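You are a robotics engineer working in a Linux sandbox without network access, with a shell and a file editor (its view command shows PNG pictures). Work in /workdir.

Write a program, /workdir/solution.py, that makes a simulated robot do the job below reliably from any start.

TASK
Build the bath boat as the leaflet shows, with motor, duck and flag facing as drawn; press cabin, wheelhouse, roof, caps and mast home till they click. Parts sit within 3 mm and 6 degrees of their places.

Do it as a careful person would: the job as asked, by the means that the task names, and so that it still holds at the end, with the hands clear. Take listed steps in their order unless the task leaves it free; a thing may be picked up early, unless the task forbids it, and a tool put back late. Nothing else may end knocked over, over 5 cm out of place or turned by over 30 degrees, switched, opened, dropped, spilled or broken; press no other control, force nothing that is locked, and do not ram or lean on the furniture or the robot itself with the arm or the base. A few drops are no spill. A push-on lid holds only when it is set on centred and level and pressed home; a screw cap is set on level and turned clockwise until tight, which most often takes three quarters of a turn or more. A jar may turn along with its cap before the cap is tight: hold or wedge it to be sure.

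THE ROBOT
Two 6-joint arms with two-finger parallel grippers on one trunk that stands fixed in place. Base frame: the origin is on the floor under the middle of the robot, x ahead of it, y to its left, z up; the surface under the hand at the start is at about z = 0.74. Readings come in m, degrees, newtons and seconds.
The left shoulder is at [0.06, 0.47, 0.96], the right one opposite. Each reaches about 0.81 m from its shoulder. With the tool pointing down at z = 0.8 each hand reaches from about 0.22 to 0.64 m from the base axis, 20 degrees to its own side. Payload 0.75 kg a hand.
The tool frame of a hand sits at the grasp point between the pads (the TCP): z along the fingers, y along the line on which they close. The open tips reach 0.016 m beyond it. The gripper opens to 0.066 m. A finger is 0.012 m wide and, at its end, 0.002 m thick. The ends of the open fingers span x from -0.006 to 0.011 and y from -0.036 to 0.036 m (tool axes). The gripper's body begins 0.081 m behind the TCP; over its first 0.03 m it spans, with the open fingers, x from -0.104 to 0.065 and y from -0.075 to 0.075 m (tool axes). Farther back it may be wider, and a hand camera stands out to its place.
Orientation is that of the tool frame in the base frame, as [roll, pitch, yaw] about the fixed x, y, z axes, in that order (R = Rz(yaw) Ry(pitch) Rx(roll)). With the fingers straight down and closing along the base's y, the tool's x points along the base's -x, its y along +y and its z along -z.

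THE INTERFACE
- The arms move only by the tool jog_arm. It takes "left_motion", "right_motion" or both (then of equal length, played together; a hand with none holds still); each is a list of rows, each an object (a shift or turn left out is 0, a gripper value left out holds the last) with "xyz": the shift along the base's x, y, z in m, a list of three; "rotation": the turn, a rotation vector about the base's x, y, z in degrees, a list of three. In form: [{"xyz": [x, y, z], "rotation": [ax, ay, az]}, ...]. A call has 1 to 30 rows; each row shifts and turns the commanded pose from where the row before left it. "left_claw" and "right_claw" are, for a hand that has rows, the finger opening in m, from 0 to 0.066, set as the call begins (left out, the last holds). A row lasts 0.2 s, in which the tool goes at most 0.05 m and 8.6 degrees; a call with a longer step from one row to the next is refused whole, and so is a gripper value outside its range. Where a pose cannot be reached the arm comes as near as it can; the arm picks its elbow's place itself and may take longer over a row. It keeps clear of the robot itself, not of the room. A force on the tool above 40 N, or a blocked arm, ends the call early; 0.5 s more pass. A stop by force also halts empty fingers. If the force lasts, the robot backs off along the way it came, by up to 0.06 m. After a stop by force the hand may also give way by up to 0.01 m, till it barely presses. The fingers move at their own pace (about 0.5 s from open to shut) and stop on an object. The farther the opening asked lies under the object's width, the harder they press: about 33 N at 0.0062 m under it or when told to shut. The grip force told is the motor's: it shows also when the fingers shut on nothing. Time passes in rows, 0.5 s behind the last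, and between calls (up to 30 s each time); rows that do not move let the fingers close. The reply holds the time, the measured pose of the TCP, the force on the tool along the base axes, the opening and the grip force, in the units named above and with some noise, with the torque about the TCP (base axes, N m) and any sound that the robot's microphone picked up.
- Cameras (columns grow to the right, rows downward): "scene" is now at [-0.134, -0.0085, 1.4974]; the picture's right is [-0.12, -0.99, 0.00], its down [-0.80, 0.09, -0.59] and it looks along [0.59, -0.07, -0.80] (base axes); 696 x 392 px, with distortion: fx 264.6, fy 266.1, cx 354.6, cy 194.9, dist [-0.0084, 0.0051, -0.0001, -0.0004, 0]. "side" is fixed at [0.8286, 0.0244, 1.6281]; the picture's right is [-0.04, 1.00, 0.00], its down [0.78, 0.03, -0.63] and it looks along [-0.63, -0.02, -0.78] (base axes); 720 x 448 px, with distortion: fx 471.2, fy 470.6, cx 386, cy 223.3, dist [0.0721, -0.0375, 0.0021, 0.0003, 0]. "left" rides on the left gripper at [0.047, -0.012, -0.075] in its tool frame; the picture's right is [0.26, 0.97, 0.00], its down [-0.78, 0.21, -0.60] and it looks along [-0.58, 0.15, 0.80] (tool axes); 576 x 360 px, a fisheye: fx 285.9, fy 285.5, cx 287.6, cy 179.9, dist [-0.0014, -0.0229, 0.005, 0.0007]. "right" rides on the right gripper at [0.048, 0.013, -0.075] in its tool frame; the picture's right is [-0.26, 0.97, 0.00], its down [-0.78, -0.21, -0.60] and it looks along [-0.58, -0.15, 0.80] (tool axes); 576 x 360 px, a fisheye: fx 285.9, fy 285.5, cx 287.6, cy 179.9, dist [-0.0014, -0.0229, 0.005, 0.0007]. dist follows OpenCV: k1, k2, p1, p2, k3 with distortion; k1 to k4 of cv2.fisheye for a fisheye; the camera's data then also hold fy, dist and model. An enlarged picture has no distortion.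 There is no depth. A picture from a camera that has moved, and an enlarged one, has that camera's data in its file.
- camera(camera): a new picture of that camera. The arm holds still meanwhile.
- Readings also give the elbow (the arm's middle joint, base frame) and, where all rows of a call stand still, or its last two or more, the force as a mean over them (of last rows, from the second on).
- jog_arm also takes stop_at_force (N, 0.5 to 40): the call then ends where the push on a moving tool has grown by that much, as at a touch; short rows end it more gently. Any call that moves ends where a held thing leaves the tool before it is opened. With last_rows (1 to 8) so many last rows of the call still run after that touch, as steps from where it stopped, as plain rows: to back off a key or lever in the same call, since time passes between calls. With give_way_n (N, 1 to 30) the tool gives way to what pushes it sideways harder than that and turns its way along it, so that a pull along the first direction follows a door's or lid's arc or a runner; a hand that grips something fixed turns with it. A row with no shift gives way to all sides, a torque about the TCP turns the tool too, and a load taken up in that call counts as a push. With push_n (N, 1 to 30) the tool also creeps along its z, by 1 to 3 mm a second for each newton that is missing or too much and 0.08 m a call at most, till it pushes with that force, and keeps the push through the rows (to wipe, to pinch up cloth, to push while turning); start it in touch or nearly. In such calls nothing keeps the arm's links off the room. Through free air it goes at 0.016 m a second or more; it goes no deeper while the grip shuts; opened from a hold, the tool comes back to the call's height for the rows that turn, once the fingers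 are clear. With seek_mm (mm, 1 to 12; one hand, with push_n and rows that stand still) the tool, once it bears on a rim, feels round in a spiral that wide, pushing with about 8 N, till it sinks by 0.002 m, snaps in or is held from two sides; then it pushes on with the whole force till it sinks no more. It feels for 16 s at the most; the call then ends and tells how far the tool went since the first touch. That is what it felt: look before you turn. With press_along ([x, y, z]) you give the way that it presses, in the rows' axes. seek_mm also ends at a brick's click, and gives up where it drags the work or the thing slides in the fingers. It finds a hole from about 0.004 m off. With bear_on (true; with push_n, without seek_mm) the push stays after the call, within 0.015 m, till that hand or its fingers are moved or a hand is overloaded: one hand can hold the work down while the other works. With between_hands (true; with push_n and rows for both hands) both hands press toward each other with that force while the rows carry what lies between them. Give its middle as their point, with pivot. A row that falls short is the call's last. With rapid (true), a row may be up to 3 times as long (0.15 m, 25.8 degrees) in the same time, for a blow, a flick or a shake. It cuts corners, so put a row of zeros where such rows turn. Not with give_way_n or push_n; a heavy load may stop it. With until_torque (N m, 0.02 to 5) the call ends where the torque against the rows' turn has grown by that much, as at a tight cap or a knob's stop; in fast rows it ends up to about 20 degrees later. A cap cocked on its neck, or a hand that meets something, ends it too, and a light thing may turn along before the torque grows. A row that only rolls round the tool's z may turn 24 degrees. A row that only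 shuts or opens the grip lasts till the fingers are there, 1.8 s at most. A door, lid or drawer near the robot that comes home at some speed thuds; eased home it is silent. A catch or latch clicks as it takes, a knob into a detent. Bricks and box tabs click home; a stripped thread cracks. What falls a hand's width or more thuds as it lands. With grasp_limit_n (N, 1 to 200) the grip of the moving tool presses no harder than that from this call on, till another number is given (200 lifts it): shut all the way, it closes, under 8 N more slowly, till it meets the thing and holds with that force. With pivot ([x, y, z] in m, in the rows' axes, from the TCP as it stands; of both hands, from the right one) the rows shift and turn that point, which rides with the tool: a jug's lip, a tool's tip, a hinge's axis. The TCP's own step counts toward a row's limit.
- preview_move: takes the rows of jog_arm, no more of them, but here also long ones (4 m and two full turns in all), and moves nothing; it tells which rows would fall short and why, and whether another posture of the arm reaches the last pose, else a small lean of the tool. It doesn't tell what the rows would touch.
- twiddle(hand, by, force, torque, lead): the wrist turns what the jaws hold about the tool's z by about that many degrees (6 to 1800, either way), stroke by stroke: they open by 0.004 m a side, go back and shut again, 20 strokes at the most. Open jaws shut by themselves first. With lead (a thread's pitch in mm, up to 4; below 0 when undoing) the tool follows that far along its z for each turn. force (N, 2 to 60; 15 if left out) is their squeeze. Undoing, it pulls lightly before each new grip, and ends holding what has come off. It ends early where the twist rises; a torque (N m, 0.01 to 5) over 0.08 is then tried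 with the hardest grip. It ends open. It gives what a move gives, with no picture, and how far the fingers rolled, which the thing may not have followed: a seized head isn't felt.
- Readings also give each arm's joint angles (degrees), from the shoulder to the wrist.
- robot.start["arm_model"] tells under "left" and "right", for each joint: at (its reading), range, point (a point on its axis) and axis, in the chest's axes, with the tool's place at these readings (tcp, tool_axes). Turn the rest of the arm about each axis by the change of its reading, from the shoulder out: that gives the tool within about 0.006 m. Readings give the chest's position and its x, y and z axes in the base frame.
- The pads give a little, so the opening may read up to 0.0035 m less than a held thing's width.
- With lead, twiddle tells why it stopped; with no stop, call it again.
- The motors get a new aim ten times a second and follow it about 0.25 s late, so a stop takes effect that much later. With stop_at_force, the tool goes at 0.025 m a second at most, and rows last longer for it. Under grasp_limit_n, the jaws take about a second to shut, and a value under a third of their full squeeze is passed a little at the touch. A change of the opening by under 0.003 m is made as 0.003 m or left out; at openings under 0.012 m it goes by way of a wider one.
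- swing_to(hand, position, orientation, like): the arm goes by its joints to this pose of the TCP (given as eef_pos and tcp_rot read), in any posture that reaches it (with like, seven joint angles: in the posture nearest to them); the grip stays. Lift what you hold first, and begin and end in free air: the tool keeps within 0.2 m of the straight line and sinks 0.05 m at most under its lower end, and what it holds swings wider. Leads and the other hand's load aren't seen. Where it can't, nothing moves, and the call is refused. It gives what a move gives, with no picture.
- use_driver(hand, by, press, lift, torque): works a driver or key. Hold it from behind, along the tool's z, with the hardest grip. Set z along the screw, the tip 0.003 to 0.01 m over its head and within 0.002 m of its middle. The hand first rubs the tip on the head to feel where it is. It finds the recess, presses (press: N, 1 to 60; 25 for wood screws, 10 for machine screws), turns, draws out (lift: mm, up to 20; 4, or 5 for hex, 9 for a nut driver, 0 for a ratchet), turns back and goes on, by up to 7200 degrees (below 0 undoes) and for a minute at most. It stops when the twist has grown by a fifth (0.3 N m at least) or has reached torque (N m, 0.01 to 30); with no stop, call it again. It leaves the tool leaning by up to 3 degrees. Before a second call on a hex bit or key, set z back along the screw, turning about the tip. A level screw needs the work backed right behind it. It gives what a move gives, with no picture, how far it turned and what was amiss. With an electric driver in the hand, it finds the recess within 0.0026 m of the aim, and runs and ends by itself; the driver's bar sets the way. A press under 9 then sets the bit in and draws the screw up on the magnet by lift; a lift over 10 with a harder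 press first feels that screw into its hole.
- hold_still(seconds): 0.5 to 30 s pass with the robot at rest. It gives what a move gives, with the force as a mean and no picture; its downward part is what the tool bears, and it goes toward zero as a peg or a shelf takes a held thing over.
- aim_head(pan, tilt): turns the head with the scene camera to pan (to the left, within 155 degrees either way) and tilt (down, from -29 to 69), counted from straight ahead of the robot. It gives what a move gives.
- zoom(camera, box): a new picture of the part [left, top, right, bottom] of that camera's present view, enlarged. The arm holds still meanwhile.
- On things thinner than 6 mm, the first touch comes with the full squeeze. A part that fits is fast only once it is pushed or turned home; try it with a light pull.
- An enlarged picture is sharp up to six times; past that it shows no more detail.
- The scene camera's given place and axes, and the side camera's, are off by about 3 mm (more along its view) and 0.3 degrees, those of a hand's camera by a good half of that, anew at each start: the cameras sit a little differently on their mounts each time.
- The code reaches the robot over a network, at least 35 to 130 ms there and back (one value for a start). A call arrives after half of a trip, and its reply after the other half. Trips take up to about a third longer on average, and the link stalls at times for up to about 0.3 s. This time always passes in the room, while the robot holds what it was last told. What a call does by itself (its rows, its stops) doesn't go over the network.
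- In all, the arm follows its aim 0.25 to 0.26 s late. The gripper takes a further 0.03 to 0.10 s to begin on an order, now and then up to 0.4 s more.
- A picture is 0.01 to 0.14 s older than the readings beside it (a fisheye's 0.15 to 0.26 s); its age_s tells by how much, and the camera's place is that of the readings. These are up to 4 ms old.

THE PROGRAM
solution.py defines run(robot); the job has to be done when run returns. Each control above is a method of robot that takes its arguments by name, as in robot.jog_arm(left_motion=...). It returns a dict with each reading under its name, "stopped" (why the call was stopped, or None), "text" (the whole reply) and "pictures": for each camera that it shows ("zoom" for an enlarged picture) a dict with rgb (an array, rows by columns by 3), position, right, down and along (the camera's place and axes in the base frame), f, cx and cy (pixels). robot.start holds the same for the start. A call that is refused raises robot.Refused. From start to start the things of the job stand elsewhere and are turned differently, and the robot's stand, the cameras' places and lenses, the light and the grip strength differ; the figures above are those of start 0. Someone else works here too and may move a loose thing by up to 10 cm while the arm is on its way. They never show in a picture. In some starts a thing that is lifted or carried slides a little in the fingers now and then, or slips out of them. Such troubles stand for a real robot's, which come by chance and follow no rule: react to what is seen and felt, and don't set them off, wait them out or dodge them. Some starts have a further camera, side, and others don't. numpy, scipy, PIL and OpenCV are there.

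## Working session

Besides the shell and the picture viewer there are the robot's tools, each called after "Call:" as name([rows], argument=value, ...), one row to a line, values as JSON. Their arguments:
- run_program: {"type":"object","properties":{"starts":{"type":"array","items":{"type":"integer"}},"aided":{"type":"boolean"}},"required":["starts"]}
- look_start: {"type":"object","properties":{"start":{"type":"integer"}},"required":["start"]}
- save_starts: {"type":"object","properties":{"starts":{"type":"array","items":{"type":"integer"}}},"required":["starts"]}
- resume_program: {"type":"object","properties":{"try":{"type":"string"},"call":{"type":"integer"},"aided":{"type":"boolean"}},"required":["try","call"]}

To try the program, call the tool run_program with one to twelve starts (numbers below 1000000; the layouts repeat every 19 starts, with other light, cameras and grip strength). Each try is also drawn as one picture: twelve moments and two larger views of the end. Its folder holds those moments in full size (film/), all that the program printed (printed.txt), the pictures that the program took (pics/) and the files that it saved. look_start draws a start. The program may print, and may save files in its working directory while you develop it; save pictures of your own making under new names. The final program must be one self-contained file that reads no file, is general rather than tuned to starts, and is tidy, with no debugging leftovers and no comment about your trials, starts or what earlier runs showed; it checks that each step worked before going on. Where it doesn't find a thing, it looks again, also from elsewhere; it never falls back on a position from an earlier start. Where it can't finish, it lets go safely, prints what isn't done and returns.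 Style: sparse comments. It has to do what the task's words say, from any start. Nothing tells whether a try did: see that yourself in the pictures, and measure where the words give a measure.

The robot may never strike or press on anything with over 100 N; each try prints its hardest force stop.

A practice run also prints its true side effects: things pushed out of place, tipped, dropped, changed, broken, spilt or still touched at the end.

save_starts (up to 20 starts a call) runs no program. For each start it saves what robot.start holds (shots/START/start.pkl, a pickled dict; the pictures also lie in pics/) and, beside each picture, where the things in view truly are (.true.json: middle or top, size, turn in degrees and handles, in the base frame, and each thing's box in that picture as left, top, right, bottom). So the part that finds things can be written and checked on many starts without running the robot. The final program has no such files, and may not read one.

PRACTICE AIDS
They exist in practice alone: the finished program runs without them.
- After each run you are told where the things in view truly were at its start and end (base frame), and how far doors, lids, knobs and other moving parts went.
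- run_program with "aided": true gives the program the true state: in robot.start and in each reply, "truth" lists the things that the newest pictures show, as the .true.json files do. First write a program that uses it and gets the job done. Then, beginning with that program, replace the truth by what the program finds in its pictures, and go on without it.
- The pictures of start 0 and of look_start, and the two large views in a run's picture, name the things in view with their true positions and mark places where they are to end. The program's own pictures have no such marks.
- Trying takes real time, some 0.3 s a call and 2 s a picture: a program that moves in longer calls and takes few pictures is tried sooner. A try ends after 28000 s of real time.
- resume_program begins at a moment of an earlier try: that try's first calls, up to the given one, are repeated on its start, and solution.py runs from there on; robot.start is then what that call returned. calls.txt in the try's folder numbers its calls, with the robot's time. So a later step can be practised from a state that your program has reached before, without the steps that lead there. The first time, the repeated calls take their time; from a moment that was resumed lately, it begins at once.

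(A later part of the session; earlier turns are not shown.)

```bash
cd /workdir; sed -n 268,298p src/o_eyes.py; sed -n 1,45p src/p_job.py; cat src/f_find.py src/e_fit.py
```

```text
            for x, y, turn in spots:
                target = self.centre + [x, y * arm.side, 0] if y or not self.hull.known else self.hull.middle
                T, cost = self.vantage(arm, target, 0.27, -turn * arm.side)
                if np.isfinite(cost) and not arm.held:
                    self.fly(arm, T)
                    arm.grip(WIDE)
                    self.look(arm)
                    for thing in self.things:
                        if not thing.known:
                            self.view.T = arm.camera.T
                            self.search(self.view, thing, self.near_boards(more), 0.55)
                    if more and all(t.known for t in self.things):
                        return

    def locate(self, *wanted):
        """Looks for lost things from the head and, if one of the wanted is still missing, with the hands."""
        lost = [t for t in self.things if not t.known]
        if any(t in wanted or t not in self.given_up for t in lost):
            view = self.overview()
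            for thing in lost:
                self.search(view, thing, self.near_boards(0.1))
        if not all(t.known for t in wanted):
            self.tour(0.1)
        for thing in lost:
            if not thing.known and thing.hunch:
                self.put_at(thing, thing.hunch[1])
        self.given_up = [t for t in lost if not t.known]
        for thing in wanted:
            if not thing.known:
                thing.wrong = []
                raise Trouble(f"the {thing.name} is not in sight")


# ---------------------------------------------------------------- building

SLANT = 0.2
PECKS = [np.zeros(3)] * 2 + [r * MM * rz(a * DEG)[:, 0] for r, turn in ((0.9, 0), (1.7, 45)) for a in np.add((0, 180, 90, 270), turn)]


class Placing:
    """A held part on its way to a pose, which rides with the mate if there is one."""

    def __init__(self, part, move, mate, clear):
        self.part, self.move, self.arm, self.mate, self.clear = part, move, move.arm, mate, clear
        self.local = inv(mate.T) @ move.goal if mate else move.goal
        shape, up = part.shape, self.local[2, :3]
        self.lead = shape.middle + up * ((shape.convex - shape.middle) @ up).min() * (part.kind is not WHEEL)
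        self.aside = np.zeros(3)

    @property
    def goal(self):
        return self.mate.T @ self.local if self.mate else self.local

    @property
    def offset(self):
        return apply(self.part.T, self.lead) - apply(self.goal, self.lead)

    @property
    def height(self):
        return self.offset[2]

    @property
    def point(self):
        return apply(self.part.local, self.lead)

    def aim(self, height):
        """The way down slants inward while there is room, so that shoulder and elbow never have to turn back."""
        slant = SLANT * np.clip(height - self.clear - 0.002, 0, 0.03) * self.arm.outward(self.goal)
        return shifted(self.goal, self.aside + slant + height * EZ) @ inv(self.part.local), self.point


class Builder(Bench):
    def __init__(self, robot):
        super().__init__(robot)
        self.hold, self.shunned = None, []



# ---------------------------------------------------------------- finding things

TABLE = 0.74
BOARD_TOP = TABLE + 0.008
FLAT = [kind.shape for kind in (*BOARDS, TRAY)]


def doubts(shift, rise, tilt, turn):
    return np.diag(np.square([shift * MM, shift * MM, rise * MM, tilt * DEG, tilt * DEG, turn * DEG]))


def region(x0, x1, y0, y1):
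    return lambda P: (P[..., 0] > x0) & (P[..., 0] < x1) & (P[..., 1] > y0) & (P[..., 1] < y1)


def ground(P, bodies, grown=0.0):
    """The height of the table, or of a board on it, under these points."""
    z = np.full(P.shape[:-1], TABLE)
    for shape, T in bodies:
        if shape in FLAT:
            z[np.all(np.abs(apply(inv(T), P)[..., :2]) < shape.high[:2] + grown, -1)] = BOARD_TOP
    return z


def grounded(view, shape, T, others):
    """The pose slid along its line of sight until it touches what is under it."""
    sight = middle(shape, T) - view.T[:3, 3]
    for _ in range(2):
        P = apply(T, shape.convex)
        T = shifted(T, sight * (ground(P, others, -0.003) - P[:, 2]).max() / min(sight[2], -0.2 * norm(sight)))
    return T


def likely_places(view, kind, others, allowed, count):
    """Spots on the table where there is much of the kind's paint and edges that nothing known explains."""
    pixel = view.project(view.on_plane(view.size / 2, TABLE))[1] / view.f
    size = np.cbrt(np.prod(kind.shape.high - kind.shape.low) * max(1.0, kind.shape.radius / 0.05))
    small = view.reduced(np.clip(size / pixel / 14, 1, 8))
    grid = np.dstack(np.meshgrid(*(np.arange(n) for n in small.size)))
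    places = small.on_plane(grid, TABLE + 0.015)
    covered, lined = np.zeros((2, *grid.shape[:2]), np.uint8)
    for shape, T in others:
        uv = small.project(apply(T, shape.points))[0].clip(-5000, 5000).round().astype(np.int32)
        cv2.polylines(lined, list(uv[shape.quads]), True, 1, 6)
        for quad in uv[shape.quads] if shape not in FLAT[:2] else ():
            cv2.fillConvexPoly(covered, quad, 1)
    free = allowed(places) & (cv2.dilate(covered, np.ones((3, 3))) == 0)
    width = size / pixel * small.f / view.f
    paint = np.maximum(colour_odds()[kind.paint][small.bins()], 0) * free
    interest = cv2.GaussianBlur(paint, (0, 0), width * 0.35)
    if kind.shape.radius < 0.1:
        interest *= cv2.GaussianBlur(np.abs(small.grain()) ** 4 * (free & (lined == 0)), (0, 0), width * 0.35)
    peaks = np.flatnonzero((interest == cv2.dilate(interest, np.ones((int(width * 0.7) | 1,) * 2))) & (interest > 0.01))
    return places.reshape(-1, 3)[peaks[np.argsort(-interest.ravel()[peaks])[:count]]]


def lying_poses(kind, place, others):
    shape = kind.shape
    round_it = level(circle(0.025, n=16), 0)
    slope = ground(place + round_it, others) @ np.cross(round_it, EZ)
    leans = [rot(unit(slope) * a * DEG) for a in (0, 15, 30)[:3 if norm(slope) > 1e-6 and shape.radius < 0.03 else 1]]
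    for down in kind.rests:
        upright = abs(down[2]) > 0.99
        yaws = np.arange(0, 359 / (kind.folds if upright else 1), 6 if shape.radius > 0.1 else 15)
        for yaw, lean in itertools.product(yaws if kind.grips else range(-12, 13, 3), leans if upright else leans[:1]):
            R = lean @ rz(yaw * DEG) @ align(down, -EZ)
            height = -((shape.convex - shape.middle) @ R[2]).min()
            yield pose([*place[:2], TABLE + 0.004 + height] - R @ shape.middle, R)


def best_twin(view, kind, fit, doubt, others, margin=0.0):
    """The fit, or that of a pose that looks nearly the same if the picture clearly prefers it."""
    rivals = [Fit(view, [(kind.shape, fit.T @ turn)], doubt, others, 6) for turn in kind.twins]
    return max([fit, *rivals], key=lambda f: f.edges + 0.6 * f.paint + margin * (f is fit))


def fit_near(view, kind, place, others):
    """The best fit of a kind, lying in any way, round a place."""
    shape = kind.shape
    radius = shape.radius * view.f / view.project(place)[1]
    hiding = [(s, T) for s, T in others if s is STAND or s in FINGERS.values()
              or (s not in FLAT and norm(middle(s, T) - place) < s.radius + 1.5 * shape.radius + 0.02)]
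    if shape in FLAT:
        hiding.append((TABLE_TOP, np.eye(4)))
    small = view.reduced(radius / (45 if shape.radius > 0.1 else 32 if shape.radius > 0.04 else 20))
    guesses = sorted((best_shift(small, [(shape, T)], hiding, 19) for T in lying_poses(kind, place, others)), key=lambda g: -g[0])
    doubt = doubts(20, 6, 0.6, 15) if shape.radius > 0.1 else doubts(20, 2, 15, 15)

    def fitted(T, reach, count):
        return Fit(view, [(shape, grounded(view, shape, T, others))], doubt, hiding, reach, count=count)

    fit = max((fitted(bodies[0][1], 3 * view.f / small.f + 3, 200) for _, bodies in guesses[:6]), key=lambda f: f.score)
    return best_twin(view, kind, fitted(fit.T, 8, 300), doubt, hiding) if fit.edges > 0.25 else fit


def apart(shape, T, others):
    centre, thinnest = middle(shape, T), (shape.high - shape.low).min()
    return all(norm(middle(s, S) - centre) > 0.012
               and np.linalg.norm(apply(S, surface(s, 6)) - centre, axis=1).min() > min(0.35 * thinnest, 0.008)
               for s, S in others if s.radius < 0.14 and s not in FINGERS.values())


def find(view, kind, others, allowed, count=10, wrong=()):
    """The best fit of a kind among the allowed places, or None where nothing looks like it."""
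    best = None
    for place in likely_places(view, kind, others, allowed, count):
        fit = fit_near(view, kind, place, others)
        fresh = all(norm(middle(kind.shape, fit.T) - spot) > 0.012 for spot in wrong)
        if fresh and apart(kind.shape, fit.T, others) and (best is None or fit.score > best.score):
            best = fit
            if best.edges > 0.5 and best.score > 0.7:
                break
    return best

def edge_candidates(view, uv, across, reach, colours=None, keep=4):
    """The likeliest edges along each point's normal: their offsets in pixels and their weights."""
    steps = np.arange(-reach - 3, reach + 4, dtype=float)
    line = uv[:, None] + across[:, None] * steps[:, None]
    side = across[:, None, ::-1] * [1.3, -1.3]
    a, b = view.sample(view.smooth, line + side), view.sample(view.smooth, line - side)
    profile = (a + b + view.sample(view.smooth, line)) / 3
    rise = np.linalg.norm(profile[:, 2:] - profile[:, :-2], axis=2) / 2
    drift = np.linalg.norm((a - b)[:, 1:-1], axis=2) / 2.6
    before, here, after = rise[:, 1:-3], rise[:, 2:-2], rise[:, 3:-1]
    floor = 2.2 * view.noise() + 0.5
    weight = here ** 2 / (here ** 2 + floor ** 2) * (here / (here + 6)) ** 0.5
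    weight *= (here ** 2 / (here ** 2 + drift[:, 2:-2] ** 2 + 1e-6)) ** 4
    weight *= (here >= before) & (here > after) & view.holds(line[:, 3:-3], 1)
    if colours is not None:
        weight *= colour_agreement(view, line, colours)
    offset = steps[3:-3] + 0.5 * (before - after) / np.minimum(before - 2 * here + after, -1e-6)
    best = np.argsort(-weight, 1)[:, :keep]
    weight = np.take_along_axis(weight, best, 1)
    return np.where(weight > 0, np.take_along_axis(offset, best, 1), 0), weight


def sensitivity(view, P, uv, z, across, pivot):
    """Pixels along each normal per shift and turn of the bodies about the pivot."""
    n = np.c_[across, -(across * (uv - view.centre)).sum(1) / view.f] * (view.f / z)[:, None]
    n = n @ view.T[:3, :3].T
    return np.c_[n, np.cross(P - pivot, n)]


def best_shift(view, bodies, others, reach):
    """The shift in the picture, within reach pixels, at which edges and paints suit these bodies best.

    Returns its score and the bodies turned about the camera to lie there."""
    drawing = Drawing(view, bodies + others, len(bodies), 70)
    outline = drawing.outline(90)
    if len(outline.P) < 15:
        return -9.0, bodies
    _, uv, _, across = outline.locate(view)
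    spots, paints = drawing.inside(70)
    steps = np.arange(-reach, reach + 1)

    def around(image, uv):
        x, y = (np.clip(np.round(uv[:, k, None]).astype(int) + steps, 0, view.size[k] - 1) for k in (0, 1))
        return image.take(y[:, :, None] * view.size[0] + x[:, None, :])

    doubled = (across[:, 0] - 1j * across[:, 1]) ** 2
    score = np.einsum("nyx,n->yx", around(view.grain(), uv), doubled.astype(np.complex64)).real / len(uv)
    score += PAINT_WEIGHT * colour_odds().take(around(view.bins(), spots) + paints[:, None, None] * BINS ** 3).mean(0)
    y, x = np.unravel_index(score.argmax(), score.shape)
    M = about(view.T[:3, 3] / MM, align(view.ray(uv.mean(0)), view.ray(uv.mean(0) + steps[[x, y]])))
    return float(score.max()), [(s, M @ T) for s, T in bodies]


class Fit:
    """Moves a group of bodies, as one, until their outline lies on the picture's edges.

    doubt is how far off they may be: a covariance of three shifts and three turns about the first one's middle."""

    def __init__(self, view, bodies, doubt, others=(), reach=8, guess=None, count=300):
        self.start, self.others = bodies, list(others)
        self.pivot = middle(*bodies[0])
        self.prior = np.linalg.inv(doubt)
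        self.change, self.information = np.zeros(6), np.zeros((6, 6))
        self.edges, self.paint, self.length = 0.0, -4.0, 0
        if guess is not None:
            shape, T = bodies[0]
            self.change = np.r_[middle(shape, guess) - self.pivot, gap(T, guess)[3:]]
        rounds = [(view.reduced(k), 5, count // 2) for k in (8, 4, 4, 2) if reach > 3.5 * k]
        rounds += [(view, r, count) for r in (6, 3)[reach < 5:]]
        if all(self.step(*r) for r in rounds):
            spots, paints = self.drawing.inside(1500)
            self.paint = float(colour_odds()[paints, view.bins()[spots[:, 1], spots[:, 0]]].mean())

    @property
    def score(self):
        return self.edges + PAINT_WEIGHT * self.paint

    @property
    def bodies(self):
        M = pose(self.pivot + self.change[:3], rot(self.change[3:])) @ pose(-self.pivot)
        return [(s, M @ T) for s, T in self.start]

    @property
    def T(self):
        return self.bodies[0][1]

    def step(self, view, reach, count):
        self.drawing = Drawing(view, self.bodies + self.others, len(self.start), 130 if reach > 4 else 260)
        self.outline = o = self.drawing.outline(count)
        self.length = len(o.P)
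        if self.length < 12:
            self.edges = 0.0
            return False
        P, uv, z, across = o.locate(view)
        offset, weight = edge_candidates(view, uv, across, reach, o.colours)
        J = sensitivity(view, P, uv, z, across, self.pivot + self.change[:3])
        trust = np.where(o.alone.all(1), 1.0, 0.5) * min(1.0, 60 / len(P))
        x = np.zeros(6)
        for blur in np.geomspace(reach * 0.55, max(0.6, reach * 0.13), 9):
            near = weight * np.exp(-0.5 * ((offset - (J @ x)[:, None]) / blur) ** 2)
            total = near.sum(1) + 1e-9
            target = (near * offset).sum(1) / total
            w = trust * total / (total + 0.12) / blur ** 2
            self.information = J.T @ (J * w[:, None])
            x = np.linalg.solve(self.information + self.prior, J.T @ (w * target) - self.prior @ self.change)
        self.change = np.r_[self.change[:3] + x[:3], rotvec(rot(x[3:]) @ rot(self.change[3:]))]
        self.J, self.weights, self.residual = J, w, target - J @ x
        matched = (weight * np.exp(-0.5 * ((offset - (J @ x)[:, None]) / 0.9) ** 2)).max(1)
        plain = np.where(o.colours[:, 0] == o.colours[:, 1], 0.5, 1.0) * trust
        self.edges = float(matched @ plain / plain.sum())
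        return True
```

```bash
cd /workdir; cat src/c_parts.py src/b_shape.py src/c_colour.py
```

```text
# ---------------------------------------------------------------- the kit

def hull_shape():
    half = [(-80, -42), (55.4, -42), (85.5, -35), (110.5, -19)]
    outline = np.array(half + [(125.4, 0)] + [(x, -y) for x, y in half[::-1]])
    pockets = [rect(-47.1, -13.1, -13, 13), circle(12, 18.2)]
    s = Shape().loft([level(outline, 0), level(outline, 30)], BLUE)
    s.cover(outline, 30, BLUE, pockets).cover(outline, 0, BLUE, up=False)
    for pocket in pockets:
        s.loft([level(pocket, 30), level(pocket, 14)], BLUE).cover(pocket, 14, BLUE)
    for x, y in itertools.product((-56.9, 40.9), (-21.7, 21.7)):
        s.prism([(square(2.95, x, y), 30), (square(2.95, x, y), 34.2), (square(1.5, x, y), 37.3)], BLUE)
    s.lathe([(7.7, 30), (7.7, 45.9), (4.4, 45.9), (4.4, 30), (0, 30)], BLUE, pose([90.6, 0, 0]))
    for y in ((-32.1, -26.2), (26.2, 32.1)):
        s.box(-125.7, -80, *y, 12.8, 31.1, BLUE)
        for foot, tip in (((-125.7, -116.2), (-125.7, -119)), ((-108.9, -99.5), (-106.1, -99.5))):
            s.prism([(rect(*foot, *y), 31.1), (rect(*foot, *y), 40.1), (rect(*tip, *y), 45.3)], BLUE)
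    rail = outline + 0.55 * unit(outline - np.c_[np.minimum(outline[:, 0], 70), np.zeros(9)])
    rail[[0, -1], 0] += 1.5
    for a, b in zip(rail, rail[1:]):
        s.lathe([(1.2, 0), (1.2, norm(b - a))], WHITE, pose([*a, 22.3], align(EZ, np.r_[b - a, 0])), n=12)
    return s


def motor_shape():
    body = rect(-16, 16, -12, 12)
    gear = circle(1, n=24) * np.where(np.arange(24) % 2, 7.1, 5.8)[:, None] - [7, 0]
    s = Shape().prism([(rect(-14.5, 14.5, -10.5, 10.5), 0), (body, 3), (body, 30)], GREEN)
    return s.loft([level(gear, 30), level(gear, 32.3), level(0 * gear - [7, 0], 32.3)], WHITE)


def ballast_shape():
    return Shape().lathe([(0, 0), (9.5, 0), (11, 1.5), (11, 28.6), (9.5, 30.1), (0, 30.1)], STEEL)


def wheel_shape():
    s = Shape().lathe([(5.5, -19), (5.5, 19)], RED, n=16)
    for T in (None, pose(R=rx(math.pi))):
        s.lathe([(0, 19.1), (27, 19.1), (27, 22), (0, 22)], RED, T, n=40)
        s.lathe([(3, 22), (3, 34.5), (2.4, 35), (0, 35)], STEEL, T, n=16)
    for k in range(8):
        s.box(4, 26, -1, 1, -19.1, 19.1, RED, pose(R=rz(k * 45 * DEG)))
    return s


def cabin_shape():
    outer, inner = rect(-55, 55, -28, 28), rect(-52.3, 52.3, -25.3, 25.3)
    s = Shape().loft([level(inner, 23), level(inner, 0), level(outer, 0), level(outer, 26)], WHITE)
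    s.cover(outer, 26, WHITE).cover(inner, 23, WHITE, up=False)
    for x in (-40, -10):
        s.lathe([(3.9, 26), (3.9, 78), (2.8, 79.2), (0, 79.2)], WHITE, pose([x, 0, 0]), n=20)
    for x, side in itertools.product(range(-40, 41, 20), (1, -1)):
        s.lathe([(5, 0), (0, 0)], NAVY, pose([x, side * 28.2, 13], rx(-side * 90 * DEG)), n=16)
    return s


def deck_shape():
    corners = np.repeat([[52, 23], [-52, 23], [-52, -23], [52, -23]], 5, 0)
    a = (np.arange(20) // 5 + np.arange(20) % 5 / 4) * 90 * DEG
    outline = corners + 6 * np.c_[np.cos(a), np.sin(a)]
    holes = [circle(4.5, x, n=20) for x in (-40, -10)]
    s = Shape().loft([level(outline, 0), level(outline, 8)], BROWN, smooth=True)
    s.cover(outline, 8, BROWN, holes).cover(outline, 0, BROWN, holes, up=False)
    for hole in holes:
        s.loft([level(hole, 8), level(hole, 0)], BROWN)
    s.prism([(square(14, 30.7), 8), (square(14, 30.7), 11.7), (square(12.3, 30.7), 13.5)], BROWN)
    return s.lathe([(3, 13.5), (3, 20.8), (1.7, 22), (0, 22)], BROWN, pose([30.7, 0, 0]), n=16)


def duck_shape():
    s = Shape().lathe([(0, 9), (3.4, 9), (3.4, 1), (4.4, 0), (8.3, 0), (8.3, 1)], YELLOW, n=24)
    s.lathe([(8.3, 1), (8.3, 8.5), (7.9, 12), (5.5, 14.6), (4, 15)], YELLOW, smooth=True, n=24)
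    s.lathe([(4, 14.5), (6.6, 16.5), (7.1, 19), (6.6, 21.6), (4.2, 24.4)], YELLOW, smooth=True, n=24)
    s.lathe([(0, 24.4), (5.3, 24.4), (5.3, 27), (0, 27)], WHITE, n=24)
    for y in (-3.6, 3.6):
        s.lathe([(0, -1), (0.8, -0.5), (0.8, 0.5), (0, 1)], BLACK, pose([5.7, y, 21.2]), smooth=True, n=8)
    return s.box(5, 11.5, -2.8, 2.8, 17.2, 19.3, ORANGE)


def wheelhouse_shape():
    s = Shape()
    for low, high in ((0, 16), (36.2, 42)):
        s.loft([level(square(a), z) for a, z in ((14.4, low), (17, low), (17, high), (14.4, high), (14.4, low))], WHITE)
    for k in range(4):
        s.box(13.1, 17, 13.1, 17, 16, 36.2, WHITE, pose(R=rz(k * 90 * DEG)))
    return s


def roof_shape():
    s = Shape().prism([(square(20), 6.4), (square(20), 13.8), (square(18.8), 15)], RED)
    return s.prism([(square(12.5), 0), (square(14), 2), (square(14), 6.4)], RED)


def funnel_shape():
    profile = [(5.5, 0), (11, 0), (11, 12.8), (11, 23.2), (11, 36), (5.5, 36), (4.6, 35), (4.6, 1), (5.5, 0)]
    return Shape().lathe(profile, lambda k, _: RED if k == 2 else BLACK)


def cap_shape():
    profile = [(0, 9.5), (4.2, 9.5), (4.2, 1), (5.2, 0), (12, 0), (12, 11.9), (11, 13), (8, 13), (0, 13)]
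    return Shape().lathe(profile, lambda k, _: BLACK if k == 7 else ORANGE)


def ring_shape():
    profile = [(13.5 + 4.9 * math.cos(a), 5 + 4.9 * math.sin(a)) for a in np.arange(17) * 22.5 * DEG]
    return Shape().lathe(profile, lambda _, i: WHITE if i % 9 < 3 else ORANGE, smooth=True, n=36)


def mast_shape():
    flag = np.array([[-3.6, 70.4], [-3.6, 90], [-28.1, 80]])
    s = Shape().lathe([(0, 0), (2.6, 0), (3.9, 1.2), (3.9, 38), (8.5, 38), (8.5, 52), (3.9, 52),
                       (3.9, 91.4), (3.3, 92), (0, 92)], WHITE, n=20)
    return s.prism([(flag, -0.85), (flag, 0.85)], GREEN, pose(R=rx(90 * DEG)))


def board_shape(rails):
    s = Shape().box(-135, 135, -125, 125, 0, 8, GREY)
    if rails:
        return s.box(50, 100, 88, 92, 8, 14, GREY).box(50, 100, 48, 52, 8, 14, GREY)
    return s.lathe([(8.5, 8), (8.5, 24), (4.5, 24), (4.5, 8)], GREY, pose([93, -86, 0]), n=16)


def tray_shape():
    s = Shape().box(-130, 130, -84, 84, 0, 8, WHITE)
    for y in (-63, -21, 21, 63):
        s.box(-103, -72, y - 7, y + 7, 8, 20, ANY)
    return s


def leaflet_shape():
    return Shape().prism([(rect(0, 3, -210, 210), z) for z in range(0, 298, 27)], WHITE, pose([0, 0, 1.5], ry(30 * DEG)))


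# A finger's sections: z, then from and to along the tool's x, and outward from its pad.
FINGER = np.array([(-81, -12, 30, 6, 27), (-61, -22, 31, 6, 28), (-56, -24, 32.5, 6, 28), (-51, -23, 28.5, 6, 28),
                   (-46, -22, 23.5, 6, 28), (-41, -21.2, 20.2, 5.5, 27), (-25, -15.6, 17.0, 3.96, 19.86),
                   (16, -1.2, 8.85, 0, 1.55)])


def finger_shape(side):
    s = Shape().prism([(rect(a, b, *sorted((side * c, side * d))), z) for z, a, b, c, d in FINGER], HAND).done()
    s.edges = s.edges[s.points[s.edges[:, :2], 2].min(1) > -0.026]
    s.creased = np.zeros(len(s.edges), bool)
    return s


def slab(profile, y0, y1):
    """A block of the hand, from its outline in the tool's x and z."""
    outline = np.array(profile, float)
    outline = outline[ConvexHull(outline).vertices]
    return Shape().prism([(outline, -y1), (outline, -y0)], HAND, pose(R=rx(90 * DEG))).done()


FINGERS = {side: finger_shape(side) for side in (1, -1)}
HOUSING = [slab([(-27, -81), (40, -81), (46, -108), (-32, -108)], -77, 77),
           slab([(-36, -108), (24, -108), (30, -210), (-30, -210)], -30, 30),
           slab([(-102, -97), (-112, -121), (-72, -143), (-33, -136), (-33, -120)], -24, 24)]
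LENS = {side: slab([(57, -68), (67, -84), (48, -100), (38, -84)], -13 * side - 14, -13 * side + 14) for side in (1, -1)}
TABLE_TOP = Shape().box(0, 1200, -1000, 1000, 700, 739, WOOD).done()
UNSEEN = Shape().box(178, 800, -800, 800, 700, 860, ANY).done()
STAND = Shape().box(-240, 178, -605, 605, 600, 835, HAND).done()


def tipped(lean, side=0):
    """The direction, in a part's own axes, that points down when it lies so."""
    return rz(side * DEG) @ np.array([math.sin(lean * DEG), 0, -math.cos(lean * DEG)])


def about(point, R):
    return pose(np.multiply(point, MM), R) @ pose(np.multiply(point, -MM))


class Grip:
    """Where the fingertips pinch a part, along which line, and how wide it is there."""

    def __init__(self, point, axis, width, builds=True, cost=0.0):
        self.point, self.axis, self.width = np.multiply(point, MM), np.array(axis, float), width * MM
        self.builds, self.cost = builds, cost


def all_round(z, width, **more):
    return [Grip([0, 0, z], rz(a * DEG) @ EY, width, **more) for a in range(0, 180, 15)]


def both_ways(z, along_x, along_y, **more):
    return [Grip([0, 0, z], EX, along_x, **more), Grip([0, 0, z], EY, along_y, **more)]


class Kind:
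    """rests: how it can lie, best way first. folds: turns about z in which it looks the same, and in which it fits.

    twins: turns after which it looks nearly the same."""

    def __init__(self, name, shape, paint, grips=(), rests=((0, 0),), folds=(1, 1), flips=False, twins=()):
        self.name, self.shape, self.paint, self.grips = name, shape.done(), paint, grips
        self.rests = [tipped(*rest) for rest in rests]
        self.folds, self.twins, self.rolls = folds[0], twins, len(grips) >= 12
        self.fits = [pose(R=rz(2 * math.pi * k / folds[1])) for k in range(folds[1])]
        if flips:
            self.fits += [S @ about(self.shape.middle / MM, rx(math.pi)) for S in self.fits]


def spins(*degrees):
    return [pose(R=rz(a * DEG)) for a in degrees]


SIDES = [(90, a) for a in range(0, 360, 90)]
HULL = Kind("hull", hull_shape(), BLUE,
            [Grip([-2.4, 0, 24], EX, 21.4)] + [Grip([18.2, y, 24], EY, 32, cost=0.5) for y in (-26, 26)])
MOTOR = Kind("motor", motor_shape(), GREEN, both_ways(21.5, 32, 24) + both_ways(16, 32, 24, builds=False),
             [(0, 0), *SIDES, (180, 0)],
             twins=[about([0, 0, 15], ry(a * 90 * DEG) @ rz(b * math.pi)) for a in range(4) for b in (0, 1)][1:])
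BALLAST = Kind("ballast", ballast_shape(), STEEL,
               all_round(21.5, 22) + all_round(8.5, 22) + all_round(15, 22, builds=False),
               [(0, 0), (90, 0)], (24, 24), True)
WHEEL = Kind("paddle wheel", wheel_shape(), RED,
             [Grip(rz(a * DEG) @ [19.5, 0, 0], EZ, 44) for a in range(0, 360, 15)]
             + all_round(29, 6, builds=False) + all_round(-29, 6, builds=False),
             [(90, 0), (90, 22), (26, 0), (26, 22)], (8, 24), True, spins(15, 30))
CABIN = Kind("cabin", cabin_shape(), WHITE,
             [Grip([0, 0, 14], EY, 56)] + [Grip([-25, 0, z], EX, 37.8, builds=False) for z in (40, 52)],
             [(0, 0), (90, 90), (90, 270)], twins=spins(180))
DECK = Kind("deck", deck_shape(), BROWN, [Grip([x, 0, 5], EY, 58, cost=abs(x) / 20) for x in (0, -20, 20)]
            + [Grip([30.7, 0, 19.3], rz(a * DEG) @ EX, 6, builds=False) for a in (0, -25, 25)],
            twins=spins(180))
DUCK = Kind("duck", duck_shape(), YELLOW, all_round(6, 16.6) + all_round(9, 16.6, builds=False),
            [(0, 0)] + [(97, a) for a in range(60, 301, 60)], twins=spins(*range(30, 360, 30)))
WHEELHOUSE = Kind("wheelhouse", wheelhouse_shape(), WHITE, both_ways(10, 34, 34), [(0, 0), (90, 0), (180, 0)], (4, 4),
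                  twins=[about([0, 0, 21], rx(math.pi))])
ROOF = Kind("roof", roof_shape(), RED, both_ways(10.5, 40, 40), [(0, 0), (90, 0), (180, 0)], (4, 4))
FUNNEL = Kind("funnel", funnel_shape(), BLACK, all_round(22, 22) + all_round(14, 22), [(0, 0), (90, 0)], (24, 24), True)
CAP = Kind("cap", cap_shape(), ORANGE, all_round(6, 24) + all_round(9, 24, cost=0.3),
           [(0, 0), (90, 0), (180, 0)], (24, 24))
RING = Kind("life ring", ring_shape(), ORANGE, all_round(5, 36.4) + all_round(6.3, 36.4, cost=1.0), [(0, 0)], (4, 24), True, spins(30, 60))
MAST = Kind("mast", mast_shape(), WHITE,
            all_round(45, 17) + [grip for z in (27, 61) for grip in all_round(z, 7.8, builds=False, cost=1.0)],
            [(90, a) for a in (80, 110, 250, 280)], twins=spins(*range(40, 360, 40)))
BOARDS = [Kind("board", board_shape(rails), GREY) for rails in (True, False)]
TRAY = Kind("cable tray", tray_shape(), WHITE)
LEAFLET = Kind("leaflet", leaflet_shape(), WHITE)


class Seat:
    """Where a part belongs on its mate, and whether it clicks.

    entry: from how far above that it engages. clear: from how far above it has room to the sides."""

    def __init__(self, kind, mate, place, entry, clicks=False, R=None, clear=0):
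        self.kind, self.mate, self.local = kind, mate, pose(np.multiply(place, MM), R)
        self.entry, self.clear, self.clicks = entry * MM, max(entry, clear) * MM, clicks


STEPS = [Seat(MOTOR, HULL, (-30.1, 0, 14), 16), Seat(BALLAST, HULL, (18.2, 0, 14), 16),
         Seat(WHEEL, HULL, (-112.5, 0, 34.1), 14, R=rx(90 * DEG)), Seat(CABIN, HULL, (-8, 0, 30), 7.5, True, clear=16),
         Seat(DECK, CABIN, (0, 0, 26), 53), Seat(DUCK, DECK, (30.7, 0, 13.5), 8.5),
         Seat(WHEELHOUSE, DECK, (30.7, 0, 8), 6, True, clear=24), Seat(ROOF, WHEELHOUSE, (0, 0, 35.6), 6.4, True),
         Seat(FUNNEL, CABIN, (-40, 0, 34), 45), Seat(FUNNEL, CABIN, (-10, 0, 34), 45),
         Seat(CAP, CABIN, (-40, 0, 70), 9.2, True), Seat(CAP, CABIN, (-10, 0, 70), 9.2, True),
         Seat(RING, HULL, (90.6, 0, 30), 16), Seat(MAST, HULL, (90.6, 0, 30), 16, True)]

# ---------------------------------------------------------------- shapes (drawn in mm)

BLUE, GREEN, RED, WHITE, BROWN, YELLOW, ORANGE, BLACK, STEEL, NAVY, WOOD, GREY, HAND, ANY = range(14)


def rect(x0, x1, y0, y1):
    return np.array([[x0, y0], [x1, y0], [x1, y1], [x0, y1]], float)


def square(half, x=0.0, y=0.0):
    return rect(x - half, x + half, y - half, y + half)


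def circle(r, x=0.0, y=0.0, n=32):
    a = np.arange(n) * 2 * math.pi / n
    r = r * (1 + (math.pi / n) ** 2 / 3)
    return np.c_[x + r * np.cos(a), y + r * np.sin(a)]


def level(outline, z):
    return np.c_[outline, np.full(len(outline), float(z))]


class Shape:
    """A surface of flat quadrilaterals, with the creases and colours a camera sees of it."""

    def __init__(self):
        self.corners, self.colours, self.keys = [], [], []

    def face(self, points, colour, key=None):
        self.corners.append([points[min(i, len(points) - 1)] for i in range(4)])
        self.colours.append(colour)
        self.keys.append(key)

    def loft(self, rings, colour, T=None, smooth=False):
        rings = [apply(T, r) for r in rings] if T is not None else rings
        n, first = len(rings[0]), len(self.keys)
        for k, (a, b) in enumerate(zip(rings, rings[1:])):
            for i in range(n):
                j = (i + 1) % n
                tint = colour(k, i) if callable(colour) else colour
                flat = n < 12 or abs(np.cross(a[1] - a[0], a[2] - a[0]) @ (b[0] - a[0])) < 1e-9
                self.face([a[i], a[j], b[j], b[i]], tint,
                          (first, tint) if smooth else None if flat else (first, k, tint))
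        return self

    def cover(self, outline, z, colour, holes=(), up=True, T=None):
        points = np.vstack([outline, *holes])
        for corners in Delaunay(points).simplices:
            mid = tuple(points[corners].mean(0))
            if all(cv2.pointPolygonTest(h.astype(np.float32), mid, False) < 0 for h in holes):
                P = level(points[corners], z)[::1 if up else -1]
                self.face(P if T is None else apply(T, P), colour)
        return self

    def prism(self, sections, colour, T=None):
        self.loft([level(o, z) for o, z in sections], colour, T)
        self.cover(*sections[0], colour, up=False, T=T)
        return self.cover(*sections[-1], colour, T=T)

    def box(self, x0, x1, y0, y1, z0, z1, colour, T=None):
        return self.prism([(rect(x0, x1, y0, y1), z0), (rect(x0, x1, y0, y1), z1)], colour, T)

    def lathe(self, profile, colour, T=None, smooth=False, n=32):
        return self.loft([level(circle(r, n=n), z) for r, z in profile], colour, T, smooth)

    def done(self):
        raw = np.array(self.corners, float)
        normals = np.cross(raw[:, 2] - raw[:, 0], raw[:, 3] - raw[:, 1])
        self.areas = np.linalg.norm(normals, axis=1) / 2 * MM * MM
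        self.normals = unit(normals)
        self.colours = np.array(self.colours)
        planes = np.round(np.c_[self.normals * 50, (self.normals * raw[:, 0]).sum(1) * 5 + 0.013])
        names = {}
        self.patches = np.array([names.setdefault(key or (*plane, c), len(names))
                                 for key, plane, c in zip(self.keys, planes.tolist(), self.colours)])
        _, self.firsts, index = np.unique(np.round(raw.reshape(-1, 3), 3), axis=0,
                                          return_index=True, return_inverse=True)
        self.points = raw.reshape(-1, 3)[self.firsts] * MM
        self.quads = index.reshape(-1, 4)
        self.offsets = (self.normals * self.points[self.quads[:, 0]]).sum(1)
        sides = {}
        for f, quad in enumerate(self.quads.tolist()):
            for a, b in zip(quad, quad[1:] + quad[:1]):
                if a != b:
                    sides.setdefault((min(a, b), max(a, b)), []).append(f)
        self.edges = np.array([(*ends, faces[i], faces[min(i + 1, len(faces) - 1)])
                               for ends, faces in sides.items() for i in range(0, len(faces), 2)])
        f, g = self.edges[:, 2:].T
        self.creased = (self.patches[f] != self.patches[g]) | (f == g)
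        self.low, self.high = self.points.min(0), self.points.max(0)
        self.middle = (self.low + self.high) / 2
        self.radius = float(np.linalg.norm(self.points - self.middle, axis=1).max())
        self.convex = self.points[ConvexHull(self.points).vertices]
        return self


def middle(shape, T):
    return apply(T, shape.middle)


# ---------------------------------------------------------------- colours

# Red, green, blue in plain light; log gloss; spread of brightness; share in deep shade.
PAINTS = {
    BLUE: (59, 101, 161, -3.6, 0.45, 0.4), GREEN: (68, 129, 61, -4.1, 0.45, 0.35),
    RED: (155, 37, 24, -4.2, 0.5, 0.5), WHITE: (202, 183, 160, -3.6, 0.5, 0.3),
    BROWN: (124, 77, 53, -4.8, 0.45, 0.2), YELLOW: (177, 127, 9, -4.3, 0.45, 0.5),
    ORANGE: (191, 96, 20, -4.0, 0.42, 0.5), BLACK: (46, 41, 37, -5.0, 0.8, 0.25),
    STEEL: (125, 115, 105, -3.6, 0.9, 0.15), NAVY: (38, 57, 73, -4.8, 0.45, 0.3),
    WOOD: (168, 122, 78, -5.5, 0.45, 0.12), GREY: (126, 116, 106, -3.9, 0.42, 0.12),
    HAND: (34, 29, 24, -6.5, 0.65, 0.45)}
BINS = 48
PAINT_WEIGHT = 0.15


def exposure_gain(rgb):
    r, g, b = rgb[::7, ::7].reshape(-1, 3).T + 1.0
    wood = (r > 1.1 * g) & (r < 1.6 * g) & (g > 1.3 * b) & (g < 1.9 * b) & (g > 70)
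    return float(np.clip(130 / np.percentile(g[wood], 70), 0.55, 1.4)) if wood.mean() > 0.1 else 1.0


def colour_bin(rgb):
    i = (np.sqrt(np.clip(rgb, 0, 255) / 255) * (BINS - 1) + 0.5).astype(np.int32)
    return (i[..., 0] * BINS + i[..., 1]) * BINS + i[..., 2]


@functools.lru_cache(None)
def colour_odds():
    """For each paint and pixel colour: log odds of that paint against the usual background."""
    chance = np.random.default_rng(1)
    n, u = chance.normal(size=(60000, 6)), chance.random((60000, 3))
    density = []
    for *rgb, gloss, wide, deep in PAINTS.values():
        shade = np.clip(1 - u[:, 0] / deep, 0, 1)
        warm = 0.6 * deep * u[:, 1] ** 3 + 0.4 * shade * u[:, 2] + 0.11 * n[:, 4]
        light = np.exp((wide * n[:, 0] - 3.5 * shade ** 2)[:, None] + 0.055 * n[:, 1:4] + np.outer(warm, [1, 0, -1.15]))
        glare = np.outer(np.exp(np.minimum(gloss + 1.3 * n[:, 5], -0.3)), [1.2, 1, 0.85])
        seen = 255 * np.minimum(((np.array(rgb) / 255) ** 2.2 + glare) * light, 1) ** (1 / 2.2)
        counts = np.bincount(colour_bin(seen), minlength=BINS ** 3).reshape(BINS, BINS, BINS) / len(n)
        density.append((0.9 * gaussian_filter(counts, 0.7) + 0.1 * gaussian_filter(counts, 2.0)).ravel() + 1e-7)
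    density = np.array(density)
    density[STEEL] += 0.25 * (density[WOOD] - density[STEEL])
    usual = 0.3 * density[WOOD] + 0.3 * density[GREY] + 0.4 * density.mean(0) + 1e-6
    odds = np.clip(np.log(density / usual), -4, 2.5)
    return np.vstack([odds, np.zeros(BINS ** 3)]).astype(np.float32)


def colour_agreement(view, line, colours):
    """How well the paints expected on the two sides suit an edge at each place of these lines."""
    bins = colour_bin(view.sample(view.smooth, line))
    odds = colour_odds()
    before, after = bins[:, :-6], bins[:, 6:]
    a, b = colours.T[:, :, None]
    right = odds[a, before] + odds[b, after]
    spill = np.where(a == b, 0, np.maximum(odds[a, after] - odds[b, after], 0)
                     + np.maximum(odds[b, before] - odds[a, before], 0))
    return 0.12 + 0.88 / (1 + np.exp(-1.2 * (np.minimum(right, 1.0) + 2.0 - 1.3 * spill)))
```

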